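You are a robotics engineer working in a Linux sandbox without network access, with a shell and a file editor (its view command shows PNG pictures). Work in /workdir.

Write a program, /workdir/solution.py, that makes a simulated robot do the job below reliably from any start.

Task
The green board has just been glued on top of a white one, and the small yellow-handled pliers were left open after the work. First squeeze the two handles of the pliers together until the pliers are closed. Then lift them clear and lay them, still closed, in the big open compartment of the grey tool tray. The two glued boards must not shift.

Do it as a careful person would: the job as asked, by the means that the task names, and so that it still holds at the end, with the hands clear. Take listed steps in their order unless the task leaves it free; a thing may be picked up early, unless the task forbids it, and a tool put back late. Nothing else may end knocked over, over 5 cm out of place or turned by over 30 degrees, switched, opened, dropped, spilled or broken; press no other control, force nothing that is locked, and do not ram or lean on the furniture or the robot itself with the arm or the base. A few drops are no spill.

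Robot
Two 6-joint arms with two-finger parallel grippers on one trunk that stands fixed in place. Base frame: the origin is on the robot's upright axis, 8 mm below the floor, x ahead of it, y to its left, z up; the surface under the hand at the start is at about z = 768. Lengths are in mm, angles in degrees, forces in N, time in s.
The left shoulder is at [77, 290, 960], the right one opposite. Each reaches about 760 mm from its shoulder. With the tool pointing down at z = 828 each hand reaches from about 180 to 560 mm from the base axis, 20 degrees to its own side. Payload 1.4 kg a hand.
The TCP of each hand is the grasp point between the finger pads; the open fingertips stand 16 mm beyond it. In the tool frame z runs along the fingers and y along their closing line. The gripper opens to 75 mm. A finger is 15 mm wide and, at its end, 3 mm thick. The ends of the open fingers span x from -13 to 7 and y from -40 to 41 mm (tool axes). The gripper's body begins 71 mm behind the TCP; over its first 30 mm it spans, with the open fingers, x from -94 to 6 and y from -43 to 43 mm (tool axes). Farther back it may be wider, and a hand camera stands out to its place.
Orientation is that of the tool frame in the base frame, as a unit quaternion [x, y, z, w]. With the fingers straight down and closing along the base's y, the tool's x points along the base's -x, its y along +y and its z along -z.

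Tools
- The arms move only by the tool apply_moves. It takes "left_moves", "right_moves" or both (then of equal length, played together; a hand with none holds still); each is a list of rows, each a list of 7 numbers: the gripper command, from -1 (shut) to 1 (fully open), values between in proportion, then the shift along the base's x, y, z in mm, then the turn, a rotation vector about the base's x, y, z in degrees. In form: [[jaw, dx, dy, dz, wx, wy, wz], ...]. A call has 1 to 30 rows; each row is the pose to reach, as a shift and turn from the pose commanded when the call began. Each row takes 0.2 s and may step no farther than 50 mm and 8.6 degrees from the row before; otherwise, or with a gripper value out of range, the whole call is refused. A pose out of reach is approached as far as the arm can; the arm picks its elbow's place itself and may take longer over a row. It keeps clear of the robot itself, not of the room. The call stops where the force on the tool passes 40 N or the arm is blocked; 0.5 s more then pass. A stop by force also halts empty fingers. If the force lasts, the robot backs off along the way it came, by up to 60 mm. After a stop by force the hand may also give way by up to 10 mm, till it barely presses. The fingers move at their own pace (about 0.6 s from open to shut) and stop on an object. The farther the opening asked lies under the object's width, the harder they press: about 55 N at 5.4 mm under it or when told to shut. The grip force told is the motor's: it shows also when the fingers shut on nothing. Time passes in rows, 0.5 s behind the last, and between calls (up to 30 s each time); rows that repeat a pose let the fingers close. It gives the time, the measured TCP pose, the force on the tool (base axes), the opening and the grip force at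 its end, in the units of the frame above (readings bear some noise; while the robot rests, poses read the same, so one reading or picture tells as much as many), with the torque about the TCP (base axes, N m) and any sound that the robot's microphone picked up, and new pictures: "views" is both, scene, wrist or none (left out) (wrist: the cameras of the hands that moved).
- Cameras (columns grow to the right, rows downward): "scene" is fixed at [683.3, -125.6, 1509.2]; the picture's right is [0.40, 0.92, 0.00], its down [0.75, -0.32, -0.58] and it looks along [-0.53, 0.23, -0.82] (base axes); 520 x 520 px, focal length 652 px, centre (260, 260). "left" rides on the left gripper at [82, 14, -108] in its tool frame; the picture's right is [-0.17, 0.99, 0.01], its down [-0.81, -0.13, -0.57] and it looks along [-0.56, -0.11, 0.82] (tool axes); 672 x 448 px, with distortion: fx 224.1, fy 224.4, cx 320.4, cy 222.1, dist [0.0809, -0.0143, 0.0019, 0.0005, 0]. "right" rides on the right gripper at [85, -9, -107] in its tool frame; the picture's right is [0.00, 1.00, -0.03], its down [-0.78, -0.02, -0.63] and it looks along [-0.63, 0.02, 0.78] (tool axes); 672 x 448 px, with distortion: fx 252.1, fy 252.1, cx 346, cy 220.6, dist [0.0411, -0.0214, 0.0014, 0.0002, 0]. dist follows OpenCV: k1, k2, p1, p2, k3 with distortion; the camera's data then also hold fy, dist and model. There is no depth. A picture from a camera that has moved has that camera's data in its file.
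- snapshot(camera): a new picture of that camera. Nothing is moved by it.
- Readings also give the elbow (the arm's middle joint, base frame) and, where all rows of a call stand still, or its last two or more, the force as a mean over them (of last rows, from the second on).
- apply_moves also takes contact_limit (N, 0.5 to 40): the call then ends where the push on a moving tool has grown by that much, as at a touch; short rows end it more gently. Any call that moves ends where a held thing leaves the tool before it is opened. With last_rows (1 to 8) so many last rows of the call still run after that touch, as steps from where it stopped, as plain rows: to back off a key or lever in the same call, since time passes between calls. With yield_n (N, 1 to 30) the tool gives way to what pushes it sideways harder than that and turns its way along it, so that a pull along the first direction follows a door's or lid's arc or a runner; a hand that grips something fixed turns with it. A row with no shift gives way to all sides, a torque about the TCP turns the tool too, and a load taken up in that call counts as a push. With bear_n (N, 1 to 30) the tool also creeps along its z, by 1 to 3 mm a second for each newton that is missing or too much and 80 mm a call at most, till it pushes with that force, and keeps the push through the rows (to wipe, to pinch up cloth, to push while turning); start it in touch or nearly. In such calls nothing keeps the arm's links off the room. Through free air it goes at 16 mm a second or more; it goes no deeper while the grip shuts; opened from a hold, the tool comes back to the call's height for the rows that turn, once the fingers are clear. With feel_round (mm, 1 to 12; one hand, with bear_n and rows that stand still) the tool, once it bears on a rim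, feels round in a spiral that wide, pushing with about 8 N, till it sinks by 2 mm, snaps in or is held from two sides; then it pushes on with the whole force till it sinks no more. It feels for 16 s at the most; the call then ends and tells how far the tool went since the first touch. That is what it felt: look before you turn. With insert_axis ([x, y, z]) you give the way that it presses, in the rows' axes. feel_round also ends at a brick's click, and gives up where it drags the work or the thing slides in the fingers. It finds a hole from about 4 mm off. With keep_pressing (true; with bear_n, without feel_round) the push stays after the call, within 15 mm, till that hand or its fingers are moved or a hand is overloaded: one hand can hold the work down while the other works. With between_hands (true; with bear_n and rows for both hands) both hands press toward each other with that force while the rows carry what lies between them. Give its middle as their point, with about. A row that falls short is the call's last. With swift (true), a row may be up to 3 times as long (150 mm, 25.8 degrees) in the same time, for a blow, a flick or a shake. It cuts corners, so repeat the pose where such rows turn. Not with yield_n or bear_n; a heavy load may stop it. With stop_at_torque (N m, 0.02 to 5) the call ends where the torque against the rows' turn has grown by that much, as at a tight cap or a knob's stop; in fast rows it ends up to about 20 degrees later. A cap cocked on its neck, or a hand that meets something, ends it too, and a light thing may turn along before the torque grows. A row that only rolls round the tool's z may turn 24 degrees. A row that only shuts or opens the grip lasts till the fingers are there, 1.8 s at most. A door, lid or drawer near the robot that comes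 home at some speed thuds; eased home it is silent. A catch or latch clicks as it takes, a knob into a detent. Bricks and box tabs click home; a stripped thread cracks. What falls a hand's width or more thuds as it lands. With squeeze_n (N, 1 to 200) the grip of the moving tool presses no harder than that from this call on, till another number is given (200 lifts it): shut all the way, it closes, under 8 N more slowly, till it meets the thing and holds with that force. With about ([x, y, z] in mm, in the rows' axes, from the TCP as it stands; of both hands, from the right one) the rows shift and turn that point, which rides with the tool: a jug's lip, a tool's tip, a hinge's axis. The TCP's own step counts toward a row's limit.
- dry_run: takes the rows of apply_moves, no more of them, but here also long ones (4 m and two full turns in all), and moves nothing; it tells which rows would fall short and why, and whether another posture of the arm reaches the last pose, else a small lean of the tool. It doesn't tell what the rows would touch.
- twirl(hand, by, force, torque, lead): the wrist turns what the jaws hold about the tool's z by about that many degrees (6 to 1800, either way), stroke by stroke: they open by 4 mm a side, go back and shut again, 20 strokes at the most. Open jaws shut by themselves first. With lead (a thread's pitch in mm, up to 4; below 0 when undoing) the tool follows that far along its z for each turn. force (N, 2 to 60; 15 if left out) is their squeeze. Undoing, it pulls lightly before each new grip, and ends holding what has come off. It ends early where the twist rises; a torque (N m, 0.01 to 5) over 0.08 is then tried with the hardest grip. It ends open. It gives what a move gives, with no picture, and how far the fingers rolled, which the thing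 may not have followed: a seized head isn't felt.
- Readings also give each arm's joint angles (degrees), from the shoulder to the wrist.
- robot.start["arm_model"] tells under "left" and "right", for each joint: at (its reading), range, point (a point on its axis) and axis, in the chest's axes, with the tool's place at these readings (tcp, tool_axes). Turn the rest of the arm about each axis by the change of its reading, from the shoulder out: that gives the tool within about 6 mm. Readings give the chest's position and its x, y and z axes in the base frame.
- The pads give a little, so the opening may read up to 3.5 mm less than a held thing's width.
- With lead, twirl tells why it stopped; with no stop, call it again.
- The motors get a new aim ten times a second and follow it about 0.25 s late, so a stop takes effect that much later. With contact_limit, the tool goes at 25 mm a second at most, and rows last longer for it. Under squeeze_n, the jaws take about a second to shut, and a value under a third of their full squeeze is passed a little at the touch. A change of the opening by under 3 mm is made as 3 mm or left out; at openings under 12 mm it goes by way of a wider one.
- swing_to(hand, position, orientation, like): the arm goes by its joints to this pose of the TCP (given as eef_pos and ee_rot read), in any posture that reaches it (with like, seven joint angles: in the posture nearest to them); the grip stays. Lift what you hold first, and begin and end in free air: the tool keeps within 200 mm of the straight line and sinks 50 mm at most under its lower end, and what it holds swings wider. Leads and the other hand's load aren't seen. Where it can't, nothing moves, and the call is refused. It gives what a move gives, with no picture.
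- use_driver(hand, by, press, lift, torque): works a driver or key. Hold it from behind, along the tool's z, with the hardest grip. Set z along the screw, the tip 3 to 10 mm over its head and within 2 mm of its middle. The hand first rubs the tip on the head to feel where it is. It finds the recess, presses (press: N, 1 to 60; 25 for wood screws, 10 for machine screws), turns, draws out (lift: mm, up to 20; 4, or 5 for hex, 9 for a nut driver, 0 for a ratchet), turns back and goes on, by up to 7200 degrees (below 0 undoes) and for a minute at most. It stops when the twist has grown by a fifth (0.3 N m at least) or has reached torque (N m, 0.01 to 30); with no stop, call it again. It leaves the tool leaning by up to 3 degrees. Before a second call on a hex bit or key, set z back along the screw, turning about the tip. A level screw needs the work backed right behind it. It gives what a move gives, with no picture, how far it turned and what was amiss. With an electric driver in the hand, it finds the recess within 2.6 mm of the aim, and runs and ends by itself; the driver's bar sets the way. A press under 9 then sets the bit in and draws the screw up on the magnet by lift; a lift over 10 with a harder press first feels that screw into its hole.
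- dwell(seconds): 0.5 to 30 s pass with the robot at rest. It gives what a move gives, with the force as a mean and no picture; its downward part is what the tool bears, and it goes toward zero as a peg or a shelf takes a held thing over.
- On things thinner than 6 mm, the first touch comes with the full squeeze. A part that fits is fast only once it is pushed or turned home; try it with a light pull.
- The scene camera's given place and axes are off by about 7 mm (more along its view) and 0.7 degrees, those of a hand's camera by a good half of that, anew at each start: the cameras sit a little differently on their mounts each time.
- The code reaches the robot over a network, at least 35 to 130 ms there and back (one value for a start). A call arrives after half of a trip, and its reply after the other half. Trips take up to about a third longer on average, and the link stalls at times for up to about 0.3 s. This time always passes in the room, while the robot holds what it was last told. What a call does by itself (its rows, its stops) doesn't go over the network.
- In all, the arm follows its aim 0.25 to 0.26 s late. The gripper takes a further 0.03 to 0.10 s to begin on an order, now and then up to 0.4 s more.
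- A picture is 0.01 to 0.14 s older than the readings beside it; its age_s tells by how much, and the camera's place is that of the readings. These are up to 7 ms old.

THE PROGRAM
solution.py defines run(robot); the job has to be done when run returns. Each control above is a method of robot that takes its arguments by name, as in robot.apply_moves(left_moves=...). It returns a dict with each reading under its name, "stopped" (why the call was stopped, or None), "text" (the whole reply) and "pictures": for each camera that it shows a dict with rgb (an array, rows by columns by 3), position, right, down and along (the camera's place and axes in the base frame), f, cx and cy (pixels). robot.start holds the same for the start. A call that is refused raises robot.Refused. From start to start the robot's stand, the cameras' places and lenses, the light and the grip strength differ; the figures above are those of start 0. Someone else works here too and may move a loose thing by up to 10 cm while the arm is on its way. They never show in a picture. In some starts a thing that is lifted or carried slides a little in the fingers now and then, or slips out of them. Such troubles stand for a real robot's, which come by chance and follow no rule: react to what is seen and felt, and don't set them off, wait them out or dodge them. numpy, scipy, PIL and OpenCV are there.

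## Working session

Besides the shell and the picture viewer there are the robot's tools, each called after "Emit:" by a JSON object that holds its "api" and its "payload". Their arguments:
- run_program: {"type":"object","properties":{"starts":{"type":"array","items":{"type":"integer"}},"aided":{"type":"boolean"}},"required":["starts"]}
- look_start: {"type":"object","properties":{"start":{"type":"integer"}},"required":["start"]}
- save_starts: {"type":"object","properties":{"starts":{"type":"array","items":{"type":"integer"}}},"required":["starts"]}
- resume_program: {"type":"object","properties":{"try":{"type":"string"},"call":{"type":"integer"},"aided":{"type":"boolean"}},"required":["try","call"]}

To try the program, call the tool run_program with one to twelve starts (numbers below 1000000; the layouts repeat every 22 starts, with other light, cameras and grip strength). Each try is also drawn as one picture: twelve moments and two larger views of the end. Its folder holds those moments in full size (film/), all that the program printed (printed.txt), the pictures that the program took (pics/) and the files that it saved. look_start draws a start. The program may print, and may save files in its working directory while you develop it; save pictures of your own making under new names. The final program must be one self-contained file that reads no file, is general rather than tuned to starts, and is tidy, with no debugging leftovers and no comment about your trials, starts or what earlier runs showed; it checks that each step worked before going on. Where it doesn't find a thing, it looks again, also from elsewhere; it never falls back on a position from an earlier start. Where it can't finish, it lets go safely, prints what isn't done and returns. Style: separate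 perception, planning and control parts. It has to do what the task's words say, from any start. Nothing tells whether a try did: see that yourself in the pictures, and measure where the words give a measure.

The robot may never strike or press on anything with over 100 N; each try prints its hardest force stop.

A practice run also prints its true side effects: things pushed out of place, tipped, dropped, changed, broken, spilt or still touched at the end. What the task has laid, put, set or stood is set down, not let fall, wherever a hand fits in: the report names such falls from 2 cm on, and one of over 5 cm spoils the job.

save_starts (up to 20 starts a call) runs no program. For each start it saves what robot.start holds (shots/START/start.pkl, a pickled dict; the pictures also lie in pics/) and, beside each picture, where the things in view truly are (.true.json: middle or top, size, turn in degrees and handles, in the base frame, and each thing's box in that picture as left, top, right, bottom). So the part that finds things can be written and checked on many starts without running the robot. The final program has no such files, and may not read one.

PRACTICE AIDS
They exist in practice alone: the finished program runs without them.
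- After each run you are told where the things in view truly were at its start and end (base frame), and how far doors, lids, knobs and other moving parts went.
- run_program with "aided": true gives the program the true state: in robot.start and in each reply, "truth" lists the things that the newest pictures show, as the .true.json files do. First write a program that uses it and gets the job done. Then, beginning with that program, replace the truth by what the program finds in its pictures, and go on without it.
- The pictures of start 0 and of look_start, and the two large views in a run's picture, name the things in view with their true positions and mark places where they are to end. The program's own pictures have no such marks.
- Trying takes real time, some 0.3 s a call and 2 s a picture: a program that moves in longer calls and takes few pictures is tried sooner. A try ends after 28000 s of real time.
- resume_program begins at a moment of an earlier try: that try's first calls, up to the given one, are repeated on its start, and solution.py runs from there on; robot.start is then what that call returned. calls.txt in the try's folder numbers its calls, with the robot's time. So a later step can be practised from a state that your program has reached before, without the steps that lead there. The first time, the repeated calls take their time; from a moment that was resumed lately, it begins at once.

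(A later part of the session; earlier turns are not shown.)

```bash
cd /workdir/dev && cat build.sh && cat p3_debug.py && cat p2_control.py
```

```text
#!/bin/bash
cd /workdir/dev; cat p1_perception.py p2_control.py > main.py; cat main.py "$@" > ../solution.py; python3 -c "import sys; sys.path.insert(0,'..'); sys.dont_write_bytecode=True; import solution"


# ---- development wrapper (not part of the final file)
import pickle as _pk, traceback as _tb
np.set_printoptions(precision=1, suppress=True, linewidth=200)
_SEEN={}; _OUT=[]; _LOG=[]; _T=[0.0]
def _p(*a): _OUT.append(f'[{len(_LOG)-1} {_T[0]:.0f}s] '+' '.join(str(x) for x in a))
def _fp(p): return None if p is None else f'{p.pose[:3,3]} yaw {yaw_of(p.pose):.1f} slope {p.slope:.1f} size {p.size:.3f} spread {p.spread:.1f} '+('r%.1f c%.2f'%p.dbg if hasattr(p,'dbg') else '')
class _Rec:
    def __init__(s,r): s._r=r; s.start=r.start; s.Refused=r.Refused; _LOG.append(('start',{},r.start))
    def __getattr__(s,n):
        def f(**k):
            r=getattr(s._r,n)(**k); _LOG.append((n,k,r)); _T[0]=r.get('time_s',_T[0])
            extra=[l for l in r['text'].split('\n') if not l.startswith(('left_','right_','chest','time_s','taken')) and 'joints allow' not in l]
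            if extra or r['stopped']: _p('REPLY',r['stopped'],extra)
            return r
        return f
def _wrap(o,n,after):
    f=o[n] if isinstance(o,dict) else getattr(o,n)
    def g(*a,**k):
        try: r=f(*a,**k)
        except (Setback,Failure) as e:
            _p(n,'RAISED',e); raise
        m=after(r,*a)
        if m is not None: _p(n,m)
        return r
    if isinstance(o,dict): o[n]=g
    else: setattr(o,n,g)
_G=globals(); _I=np.eye(4)
_wrap(_G,'fit_pliers',lambda r,s,*a:f'{len(s)} {_fp(r)}')
_wrap(_G,'find_fingers',lambda r,v,t,o:f'{step_between(_I,inverse(t)@r[0])} {r[1]:.2f}')
_wrap(_G,'plan_grip',lambda r,*a:str(r and (int(r.distance),round(float(r.opening),1),r.play,transform(r.tool,[0,0,TIP_END]),round(yaw_of(r.tool)),round(tilt_of(r.tool)))))
_wrap(_G,'plan_pull',lambda r,*a:str(r and (r[0].distance,r[1])))
_wrap(_G,'plan_laying',lambda r,*a:'none' if r is None else f'{r[:3,3]} heading {(yaw_of(r))%360-180:.0f} tilt {tilt_of(r):.1f}')
_wrap(Job,'look',lambda r,j,*a:f'{r[1]} err {step_between(j.arm.reading,j.arm.pose)} tips above table {transform(j.arm.pose,finger_hull(j.arm.opening))[:,2].min()-j.bench.table_z:.1f} tilt {tilt_of(j.arm.pose):.1f} lag {j.arm.lag:.1f} tcp {j.arm.pose[:3,3]}')
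_wrap(Job,'survey',lambda r,j:f'{j.bench.board[:3,3]} tray {j.bench.tray.pose[:3,3]} {yaw_of(j.bench.tray.pose):.1f} {j.bench.tray.size:.3f}')
_wrap(Job,'check_held',lambda r,j,*a:f'opening {j.arm.opening} force {j.arm.reply["right_grasp_force"]} held {_fp(j.held)}')
_wrap(Arm,'creep',lambda r,a,d:f'{d} {r} lag {a.lag:.1f} f {a.reply["right_wrist_force"]}')
for _n in ('approach','squeeze','lift','carry','lay','pull_free','find_pliers'): _wrap(Job,_n,lambda *a:'ok')
_run=run
def run(robot):
    try: _run(_Rec(robot))
    except Exception: _p(_tb.format_exc()); print(_tb.format_exc())
    open('out.txt','w').write('\n'.join(_OUT)+'\n'); _pk.dump(_LOG,open('log.pkl','wb'))


# ===================================================================== planning

TIP_CLEARANCE = 2.0             # the fingers' least distance from the green board's top
BOARD_MARGIN = 4.0              # and from its sides
GRIP_DISTANCES = (36, 44, 29, 52, 23)       # from the pivot, the best first
DEEPEST_GRIP = 8.0              # of the fingertips below the handles' axis
STEEPEST_HAND = 18.0            # how far the hand tilts to follow the pliers
LIFT_HEIGHT = 50.0
CARRY_HEIGHT = 44.0             # of the held pliers' underside above the table, over the tray
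LOOK_HEIGHT = 95.0              # of the fingertips above the table


@dataclass
class Bench:
    """What is known of the work place."""
    table_z: float = ROUGH_TABLE_Z
    board: np.ndarray = None
    tray: Tray = None
    screwdriver: np.ndarray = None

    def board_distance(self, points):
        return box_distance(transform(inverse(self.board), points), 0, BOARD_HALF)

    def tray_distance(self, points):
        return box_distance(self.tray.from_base(points), 0, RIM_HALF + RIM_WIDTH / 2)

    def landmarks_near(self, point):
        """The names of the things that the hand places itself by, the better one first."""
        by_board = self.board_distance(point) < self.tray_distance(point) + 50
        return ["board", "tray"] if by_board else ["tray", "board"]

    def screwdriver_distance(self, spots):
        """Distance of points in the tray's frame from the screwdriver's side."""
        if self.screwdriver is None:
            return np.full(spots.shape[:-1], np.inf)
        return np.linalg.norm(spots[..., None, :2] - self.screwdriver, axis=-1).min(axis=-1) - 7

    def room_in_bay(self, spots):
        """How much room points in the tray's frame have in the big compartment."""
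        return np.minimum(-box_distance(spots, BAY_MIDDLE, BAY_HALF),
                          self.screwdriver_distance(spots))

    def surface(self, points, margin=0.0):
        """The height of the highest thing within the margin of each point."""
        spots = self.tray.from_base(points)
        in_tray = np.select([self.room_in_bay(spots) > margin,
                             box_distance(spots, BAY_MIDDLE, BAY_HALF) < -margin,
                             box_distance(spots, PLATE_MIDDLE, PLATE_HALF) < -margin],
                            [FLOOR_Z, FLOOR_Z + 14, 0.0], RIM_Z)
        return np.select(
            [self.tray_distance(points) < margin, self.board_distance(points) < margin],
            [self.tray.pose[2, 3] + in_tray * self.tray.size, self.board[2, 3]], self.table_z)

    def room_under(self, points, margin):
        """How far finger points may sink. They may touch anything but the glued boards."""
        over_board = np.where(self.board_distance(points) < BOARD_MARGIN,
                              self.board[2, 3] + TIP_CLEARANCE, -np.inf)
        return np.min(points[:, 2] - np.maximum(self.surface(points, margin), over_board))


class Reach:
    """Tells from the arm's model which poses, as the arm reads them, it reaches with ease."""

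    JOINT_MARGINS = np.array([3, 3, 0, 24, 2, 3, 6])        # the elbow stays well bent

    def __init__(self, model, chest):
        self.start = np.array(model["at"], float)
        self.limits = np.array(model["range"], float).T + np.outer([1, -1], self.JOINT_MARGINS)
        self.points = transform(chest, model["point"])
        self.axes = np.array(model["axis"]) @ chest[:3, :3].T
        self.tool = chest @ make_pose(model["tcp"],
                                      Rotation.from_matrix(np.transpose(model["tool_axes"])))

    def _forward(self, angles):
        turns = Rotation.from_rotvec(self.axes * (angles - self.start)[:, None], degrees=True)
        chain, points, axes = np.eye(4), [], []
        for turn, point, axis in zip(turns.as_matrix(), self.points, self.axes):
            points.append(transform(chain, point))
            axes.append(chain[:3, :3] @ axis)
            joint = np.eye(4)
            joint[:3, :3], joint[:3, 3] = turn, point - turn @ point
            chain = chain @ joint
        pose = chain @ self.tool
        return pose, np.c_[np.radians(np.cross(axes, pose[:3, 3] - points)), axes].T

    def reaches(self, pose):
        angles = self.start
        for _ in range(20):
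            now, jacobian = self._forward(angles)
            miss = step_between(now, pose)
            if np.abs(miss).max() < 0.1:
                angles = (angles + 180) % 360 - 180
                return np.all((self.limits[0] - 1e-6 <= angles) & (angles <= self.limits[1] + 1e-6))
            change = np.linalg.lstsq(jacobian, miss, rcond=None)[0]
            angles = angles + change / max(1.0, np.abs(change).max() / 25)
        return False

    def bearing(self, point):
        """The direction from the shoulder to a point."""
        x, y = point[:2] - self.points[0, :2]
        return np.degrees(np.arctan2(y, x))

    def heading(self, pose):
        """The hand's heading, counted so that the wrist can turn straight between two of them."""
        bearing = self.bearing(pose[:3, 3])
        return bearing + (yaw_of(pose) - bearing) % 360 - 180

    def leaned(self, pose, error, most):
        """The pose leaned away from the shoulder just enough to be reached, or None."""
        across = level_pose([0, 0, 0], self.bearing(pose[:3, 3]))[:3, 1]
        for lean in np.arange(0, most + 0.1, 3):
            trial = stepped(pose, np.r_[0, 0, 0, -across * lean])
            if self.reaches(trial @ inverse(error)):
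                return trial
        return None


def hand_pose(tips, heading):
    """The tool pointing down, its fingertips at a point, its camera looking along the heading."""
    return level_pose(tips, heading) @ step_pose([0, 0, TIP_END, 0, 180, 0])


def plan_looking(pliers, bench, arm, baseline):
    """Two hand poses from which the camera looks along the pliers, past the fingers."""
    middle = [*pliers.along(HANDLE_MIDDLE)[:2], bench.table_z + LOOK_HEIGHT]

    def poses(heading):
        return [hand_pose(transform(level_pose(middle, heading), [-22, aside, 0]), heading)
                for aside in (-baseline / 2, baseline / 2)]

    pairs = sorted((poses(yaw_of(pliers.pose) + turn) for turn in (0, 180)),
                   key=lambda pair: abs(arm.turn_to(pair[0])))
    return next((pair for pair in pairs
                 if all(arm.reach.leaned(pose, arm.error, 24) is not None for pose in pair)),
                poses(arm.reach.bearing(middle)))


def finger_hull(opening):
    """Points round both fingers, in the tool frame."""
    return np.array([[x, side * (opening / 2 + part * (TIP_THICKNESS + FINGER_FLARE * h)), TIP_END - h]
                     for h in range(0, 29, 4) for side in (-1, 1) for part in (0, 1)
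                     for x in (TIP_FRONT, TIP_BACK, TIP_BACK - FINGER_RAKE * h)])


def lowest_tip(tool, opening):
    return transform(tool, finger_hull(opening))[:, 2].min()


def settled(pliers, bench):
    """The pliers put exactly onto the surface under them, if they were seen lying flat on it."""
    ground = bench.surface(pliers.along(np.linspace(-5, HANDLE_MIDDLE, 6)))
    middle = pliers.along(HANDLE_MIDDLE)
    z = ground.max() + PIVOT_HEIGHT * pliers.size
    if np.ptp(ground) > 1 or abs(middle[2] - z) > 4 or abs(pliers.slope) > 6:
        return pliers
    return replace(pliers, pose=level_pose([*pliers.pose[:2, 3], z], yaw_of(pliers.pose)))


def is_put_away(pliers, bench):
    """Whether the pliers lie shut on the floor of the big compartment."""
    ends = bench.tray.from_base(pliers.along([-NOSE_LENGTH, HANDLE_TO]))
    return (pliers.spread < SHUT_SPREAD + 1.5 and ends[:, 2].max() < FLOOR_Z + PIVOT_HEIGHT + 8
            and box_distance(ends, BAY_MIDDLE, BAY_HALF).max() < 0)


@dataclass
class Grip:
    """A place for the fingers at the handles."""
    distance: float             # from the pivot, at size 1
    opening: float
    play: float                 # how far the hand may be off to a side
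    tool: np.ndarray            # the tool's pose in the pliers' frame


def pose_at_handles(pliers, arm, distance, turn, most_lean):
    """The tool's pose with its fingertips level with the handles' axis, or None if out of reach.

    turn is 0 with the camera over the nose, 180 with it over the handles' ends.
    """
    slope = np.clip(pliers.slope, -STEEPEST_HAND, STEEPEST_HAND)
    line = make_pose(pliers.along(distance),
                     Rotation.from_euler("ZY", [yaw_of(pliers.pose), -slope], degrees=True))
    pose = arm.reach.leaned(line @ hand_pose([0, 0, 0], turn), arm.error, most_lean)
    if pose is not None:
        pose[:3, 3] += line[:3, 3] - transform(pose, [0, 0, TIP_END])
    return pose


def plan_grip(pliers, bench, arm, distances):
    """The best grip for which the arm reaches and the fingers have room, or None."""
    for most_lean, (play, margin), turn, distance in product(
            (0, 15), ((11, 4), (6, 3), (3.5, 0)), (0, 180), distances):
        pose = pose_at_handles(pliers, arm, distance, turn, most_lean)
        if pose is None:
            continue
        opening = pliers.width_at(distance + PAD_REACH) + 2 * play
        depth = min(bench.room_under(transform(pose, finger_hull(opening)), margin), DEEPEST_GRIP)
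        if depth > 2:
            return Grip(distance, opening, play, inverse(pliers.pose) @ raised(pose, -depth))
    return None


def plan_pull(pliers, bench, arm):
    """How shut fingertips, set on the handles, draw them off a wall: a grip and a shift, or None."""
    offsets, across = np.arange(-60, 61), pliers.pose[:3, 1]
    for most_lean, distance, turn in product((0, 24), (40, 30, 50), (0, 180)):
        pose = pose_at_handles(pliers, arm, distance, turn, most_lean)
        if pose is None:
            continue
        middle = pliers.along(distance)
        walls = offsets[bench.surface(middle + np.outer(offsets, across)) > middle[2]]
        shift = (walls[walls < 0].max(initial=-60) + walls[walls >= 0].min(initial=60)) / 2
        pose = raised(pose, HANDLE_RADIUS * pliers.size)
        if abs(shift) > 2 and bench.room_under(transform(pose, finger_hull(0)), -2) > 0:
            return Grip(distance, 0.0, 3.0, inverse(pliers.pose) @ pose), across * np.clip(shift, -16, 16)
    return None


def plan_laying(held, bench, arm):
    """The tool pose that lays the held pliers where the compartment has most room, or None.

    held gives the pliers in the tool frame.
    """
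    tray = bench.tray
    middle = (HANDLE_TO - NOSE_LENGTH) / 2 * held.size
    half_width = held.width_at(HANDLE_TO) / 2
    body = [[x * held.size, y, 0] for x, y in ((-NOSE_LENGTH, 0), (HANDLE_TO, half_width),
                                               (HANDLE_TO, -half_width))]
    shape = np.r_[body, transform(inverse(held.pose), finger_hull(2 * half_width + 12))]
    places = np.array([[*(BAY_MIDDLE + shift), FLOOR_Z]
                       for shift in product(np.arange(-30, 31, 3), repeat=2)])
    best, best_score = None, -np.inf
    for yaw in range(0, 360, 10):
        turn = level_pose([0, 0, 0], yaw) @ make_pose([-middle, 0, PIVOT_HEIGHT * held.size])
        rooms = bench.room_in_bay(places[:, None] + transform(turn, shape) / tray.size).min(axis=1)
        upright = tray.pose @ make_pose(places[rooms.argmax()] * tray.size) @ turn @ inverse(held.pose)
        score = rooms.max() - 0.02 * abs(arm.turn_to(upright))
        if rooms.max() < 2 or score < best_score:
            continue
        pose = arm.reach.leaned(upright, arm.error, 24)
        if pose is None:
            continue
        laid = replace(held, pose=pose @ held.pose)
        score -= 0.3 * np.linalg.norm(step_between(upright, pose)[3:]) + 0.8 * abs(laid.slope)
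        if score > best_score:
            floor = tray.to_base([0, 0, FLOOR_Z])[2]
            best, best_score = raised(pose, floor - underside(held, pose)), score
    return best


def underside(held, tool):
    """The height of the lowest point of the held pliers or of the fingers."""
< truncated lines 302-401 >
... - self.reading[:3, 3]) @ direction) > least_step:
            if (self.aim - self.reading)[:3, 3] @ direction > TOUCH_LAG:
                return False
            self.shift(np.r_[direction * np.clip((rest - 1) / 2, least_step, 3), 0, 0, 0], pace=2)
        return True

    def ease(self):
        """Take the downward pull off the joints, so that they don't slip while the jaws move."""
        self.shift([0, 0, max(self.lag - 1.5, 2.5), 0, 0, 0])

    def take_picture(self):
        """A picture from this hand, with fresh readings."""
        self._play([self.aim], views="wrist")
        return self.reply["pictures"][self.side]

    def set_opening(self, opening):
        self.asked_opening = min(opening, FULL_OPENING)
        self._play([self.aim] * 3, squeeze_n=SQUEEZE_FORCE)


class Job:
    def __init__(self, robot):
        self.robot = robot
        self.arm = Arm(robot, "right")
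        self.bench = Bench()
        self.mount = None           # the hand camera's pose in the tool frame
        self.mount_agreement = 0.7  # what a picture of the fingers has to beat to tell the mount
        self.held = None            # the pliers in the tool frame, while they are held
        self.held_width = None
        self.setbacks = 0

    # ------------------------------------------------------------------ looking

    def scene_view(self):
        return View(self.robot.snapshot(camera="scene")["pictures"]["scene"], SCENE_TILT_DOUBT)

    def note_mount(self, view):
        """Measure how the camera sits on the hand, unless a clear picture has told that already."""
        if self.mount_agreement < 0.9 and self.arm.opening > FULL_OPENING - 5:
            tool, agreement = find_fingers(view, self.arm.reading, self.arm.opening)
            if agreement > self.mount_agreement:
                self.mount, self.mount_agreement = inverse(tool) @ view.pose, agreement

    def hand_view(self):
        """A picture from the hand, with the camera's pose as well as it is known."""
        arm = self.arm
        view = View(arm.take_picture(), HAND_TILT_DOUBT)
        self.note_mount(view)
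        view.pose = arm.pose @ (inverse(arm.reading) @ view.pose if self.mount is None else self.mount)
        return view

    def note_board(self, view):
        """The board's pose as it appears in a view, or None."""
        known = self.bench.board
        seen = find_board(view, self.bench.table_z)
        if seen is None and known is not None:
            seen = fit_board(view, known)
        if seen is not None and known is not None and seen[:3, 0] @ known[:3, 0] < 0:
            seen = seen @ level_pose([0, 0, 0], 180)
        return seen

    def look(self, landmarks):
        """Take a picture from the hand and place the hand by the first landmark that shows.

        Gives the view and the names of the landmarks seen, whose places are brought up to date.
        """
        arm, bench, view = self.arm, self.bench, self.hand_view()
        found = []
        for name in landmarks:
            if name == "board":
                known, seen = bench.board, self.note_board(view)
            else:
                tray = find_tray(view, bench.table_z, bench.tray.size)
                known, seen = bench.tray.pose, tray and tray.pose
            if seen is None or abs(seen[2, 3] - known[2, 3]) > 45:
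                continue
            levelled = level_pose([*seen[:2, 3], known[2, 3]], yaw_of(seen))
            change = np.abs(step_between(known, levelled))
            if found or change[:2].max() > 10 or change[5] > 3:
                known[:] = levelled
            if not found:
                correction = known @ inverse(seen)
                arm.error = inverse(arm.reading) @ correction @ arm.pose
                view.pose = correction @ view.pose
            if name == "tray" and (line := find_screwdriver(view, bench.tray)) is not None:
                bench.screwdriver = line
            found.append(name)
        return view, found

    def search_views(self):
        """Ever new views of the table, from the scene camera and from the hand in several places."""
        yield self.scene_view()
        for spot in ([330, -180], [340, -40], [320, 90], [430, -130], [330, -330]):
            self.rise(LOOK_HEIGHT + 30)
            tips = np.r_[spot, self.bench.table_z + LOOK_HEIGHT + 30]
            self.arm.travel(hand_pose(tips, self.arm.reach.bearing(tips) - 30))
            yield self.hand_view()
            yield self.scene_view()

    def survey(self):
        """Find the boards, which tell the table's height, and the tray."""
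        bench = self.bench
        for view in self.search_views():
            seen = self.note_board(view)
            if seen is not None:
                bench.board = level_pose(seen[:3, 3], yaw_of(seen))
                bench.table_z = seen[2, 3] - STACK_HEIGHT
                view.pose = bench.board @ inverse(seen) @ view.pose
                if tray := find_tray(view, bench.table_z):
                    middle = [*tray.pose[:2, 3], bench.table_z + PLATE_HEIGHT * tray.size]
                    bench.tray = Tray(level_pose(middle, yaw_of(tray.pose)), tray.size)
                    bench.screwdriver = find_screwdriver(view, tray)
                    return
        raise Failure("the boards or the tray can't be found")

    def spot_pliers(self, view):
        """The pliers as one view shows them, taken to lie on what is under them, or None."""
        z = self.bench.table_z + STACK_HEIGHT + PIVOT_HEIGHT
        sight = sight_handles(view, z)
        if sight is None:
            return None
        z = float(self.bench.surface(sight.middle_at(z))) + PIVOT_HEIGHT
        like = Pliers(make_pose(sight.middle_at(z) - [HANDLE_MIDDLE, 0, 0]), 1.0, OPEN_SPREAD)
        return fit_pliers([sight], like, ["spread", "size"]) or like

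    def measure_pliers(self, rough):
        """The pliers as two pictures from close by show them, or None."""
        arm, bench = self.arm, self.bench
        middle = rough.along(HANDLE_MIDDLE)
        sights = []
        for pose in plan_looking(rough, bench, arm, baseline=(70, 50, 90)[self.setbacks % 3]):
            arm.travel(pose)
            view, _ = self.look(bench.landmarks_near(middle))
            sights.append(sight_handles(view, middle[2]))
        if not all(sights) or self.mount is None:
            return None
        like = replace(rough, pose=make_pose(UP * crossing_height(*sights)))
        pliers = fit_pliers(sights, like, ["spread", "size", "height", "slope"])
        if pliers is None or not -3 < pliers.along(HANDLE_MIDDLE)[2] - bench.table_z < 70:
            return None
        return settled(pliers, bench)

    def find_pliers(self):
        """Search for the pliers from ever new places till they can be measured."""
        for view in chain([self.hand_view()], self.search_views()):
            rough = self.spot_pliers(view)
            if rough and (pliers := self.measure_pliers(rough)):
                return pliers
        raise Failure("the pliers can't be found")

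    def pliers_at_fingers(self, view, like, free):
        """The pliers as a view from the hand shows them between the fingers, or None."""
        sight = sight_handles(view, like.along(HANDLE_MIDDLE)[2])
        return sight and fit_pliers([between_fingers(sight, self.arm.pose, self.arm.opening)],
                                    like, free)

    def check_held(self, view):
        """Make sure that the pliers are still in the fingers, and note it if they have slid."""
        arm = self.arm
        if arm.opening < self.held_width - HANDLE_RADIUS:
            raise Setback("the pliers slipped")
        like = replace(self.held, pose=arm.pose @ self.held.pose)
        seen = self.pliers_at_fingers(view, like, ["slope"])
        if seen and 7 < np.abs(step_between(like.pose, seen.pose)).max() < 60:
            self.held = replace(seen, pose=inverse(arm.pose) @ seen.pose)

    # ------------------------------------------------------------------- acting

    def rise(self, height):
        """Go straight up till the fingertips are at least this high above the table."""
        missing = self.bench.table_z + height + TIP_END - self.arm.pose[2, 3]
        if missing > TOUCH_LAG:
            self.arm.travel(raised(self.arm.pose, missing), pace=12)

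    def approach(self, pliers, grip):
        """Bring the fingers down to the grip, looking after each stage; give the pliers as last seen."""
        arm, bench = self.arm, self.bench
        landmarks = bench.landmarks_near(pliers.along(grip.distance))[:1]
        goal = pliers.pose @ grip.tool
        above = bench.table_z + STACK_HEIGHT + 45 - lowest_tip(goal, grip.opening)
        arm.asked_opening = grip.opening
        arm.travel(raised(goal, above + 20))
        arm.travel(raised(goal, above), pace=10)
        touched = False
        for _ in range(12):
            view, _ = self.look(landmarks)
            if grip.opening > 0:
                seen = self.pliers_at_fingers(view, pliers, ["spread", "size"])
                if not seen or np.abs(step_between(pliers.pose, seen.pose)).max() > 8:
                    raise Setback("the pliers aren't where they were")
                pliers = seen
            goal = pliers.pose @ grip.tool
            miss = step_between(arm.pose, goal)
            height = lowest_tip(arm.pose, grip.opening) - lowest_tip(goal, grip.opening)
            ahead, aside = np.abs(miss[:2] @ goal[:2, :2])
            lined_up = ahead < 5 and aside < min(grip.play - 1, 4) and np.abs(miss[3:]).max() < 3
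            if height > 16:
                arm.shift(miss + np.r_[UP * max(height - 25, 11), 0, 0, 0], pace=5)
            elif lined_up and -0.9 < height < (3.5 if touched else 0.8):
                return pliers
            elif lined_up and height > 0 and not touched:
                touched = not arm.creep(-UP * height, least_step=0.4)
                arm.ease()
            else:
                arm.shift(np.r_[UP * (40 - height), 0, 0, 0])
                touched = False
        raise Setback("the hand doesn't settle at the handles")

    def pull_free(self, pliers):
        """Draw the pliers away from a wall, so that the fingers have room beside them."""
        plan = plan_pull(pliers, self.bench, self.arm)
        if plan is None:
            raise Setback("the fingers can't get at the handles")
        grip, shift = plan
        self.approach(pliers, grip)
        self.arm.creep(-UP * 2 * HANDLE_RADIUS, least_step=1.0)
        self.arm.creep(shift, least_step=1.0)

    def squeeze(self, pliers, grip):
        """Shut the fingers on the handles and make sure that the pliers closed."""
        arm = self.arm
        shut = replace(self.approach(pliers, grip), spread=SHUT_SPREAD)
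        arm.set_opening(0.0)
        excess = arm.opening - shut.width_at(grip.distance + PAD_REACH)
        if not -5 < excess < 0.8:
            arm.set_opening(grip.opening)
            raise Setback("the pliers didn't close" if excess > 0 else "the fingers missed the handles")
        self.held, self.held_width = replace(shut, pose=inverse(arm.pose) @ shut.pose), arm.opening

    def lift(self):
        arm = self.arm
        arm.travel(raised(arm.pose, LIFT_HEIGHT), pace=5)
        self.check_held(self.look(self.bench.landmarks_near(arm.pose[:3, 3]))[0])

    def carry(self):
        """Take the pliers over the big compartment; give the tool pose that lays them there."""
        arm, bench = self.arm, self.bench
        detours = iter([[0, -40, 30], [-40, 40, 30], [0, -110, 50]])
        tray_seen = True
        for _ in range(8):
            goal = plan_laying(self.held, bench, arm)
            if goal is None:
                raise Setback("the arm doesn't reach a free place in the compartment")
            if tray_seen and np.linalg.norm(step_between(arm.pose, goal)[[0, 1, 5]]) < 18:
                return goal
            aloft = raised(goal, bench.table_z + CARRY_HEIGHT - underside(self.held, goal))
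            if not tray_seen:
                aloft[:3, 3] += next(detours, 0)
            arm.travel(aloft, pace=15)
            view, tray_seen = self.look(["tray"])
            self.check_held(view)
        raise Setback("the hand doesn't settle over the compartment")

    def lay(self, goal):
        """Bring the pliers down to the compartment's floor and leave them there."""
        arm = self.arm
        for height in (30, 12):
            arm.shift(step_between(arm.pose, raised(goal, height)), pace=5)
        self.check_held(self.hand_view())
        self.set_down()

    def set_down(self):
        """Lower the held pliers till they rest on what is under them, and open the fingers."""
        arm, held, self.held = self.arm, self.held, None
        if held is None or arm.opening < HANDLE_RADIUS:
            return
        try:
            arm.creep(UP * (self.bench.table_z - underside(held, arm.pose) - 3), least_step=1.0)
            arm.ease()
        finally:
            arm.set_opening(arm.opening + 14)

    def perform(self):
        """Do the job; return only when a fresh look shows that it is done."""
        self.note_mount(View(self.robot.start["pictures"]["right"], HAND_TILT_DOUBT))
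        left = Arm(self.robot, "left")
        left.travel(hand_pose([270, 370, left.pose[2, 3]], 0), pace=35)
        self.survey()
        laid = False
        for _ in range(ATTEMPTS):
            try:
                self.rise(LOOK_HEIGHT)
                self.arm.set_opening(FULL_OPENING)
                pliers = self.find_pliers()
                grip = plan_grip(pliers, self.bench, self.arm,
                                 np.roll(GRIP_DISTANCES, -(self.setbacks // 2)))
                if is_put_away(pliers, self.bench) and (laid or grip is None):
                    return
                laid = False
                if grip is None:
                    self.pull_free(pliers)
                    continue
                self.squeeze(pliers, grip)
                self.lift()
                self.lay(self.carry())
                laid = True
            except Setback as setback:
                print(f"Trying again: {setback}.")
                self.setbacks += 1
                with suppress(Setback):
                    self.set_down()
        raise Failure("too many attempts went wrong")

    def withdraw(self):
        """Leave the hand empty and clear of everything."""
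        with suppress(Setback, self.robot.Refused):
            self.set_down()
        with suppress(Setback, self.robot.Refused):
            self.rise(LOOK_HEIGHT + 40)


def run(robot):
    job = Job(robot)
    try:
        job.perform()
        print("Done: the pliers lie closed in the tray's big compartment.")
    except (Failure, Setback, robot.Refused) as reason:
        print(f"Not done: the pliers don't lie closed in the tray, because {reason}.")
    finally:
        job.withdraw()
```

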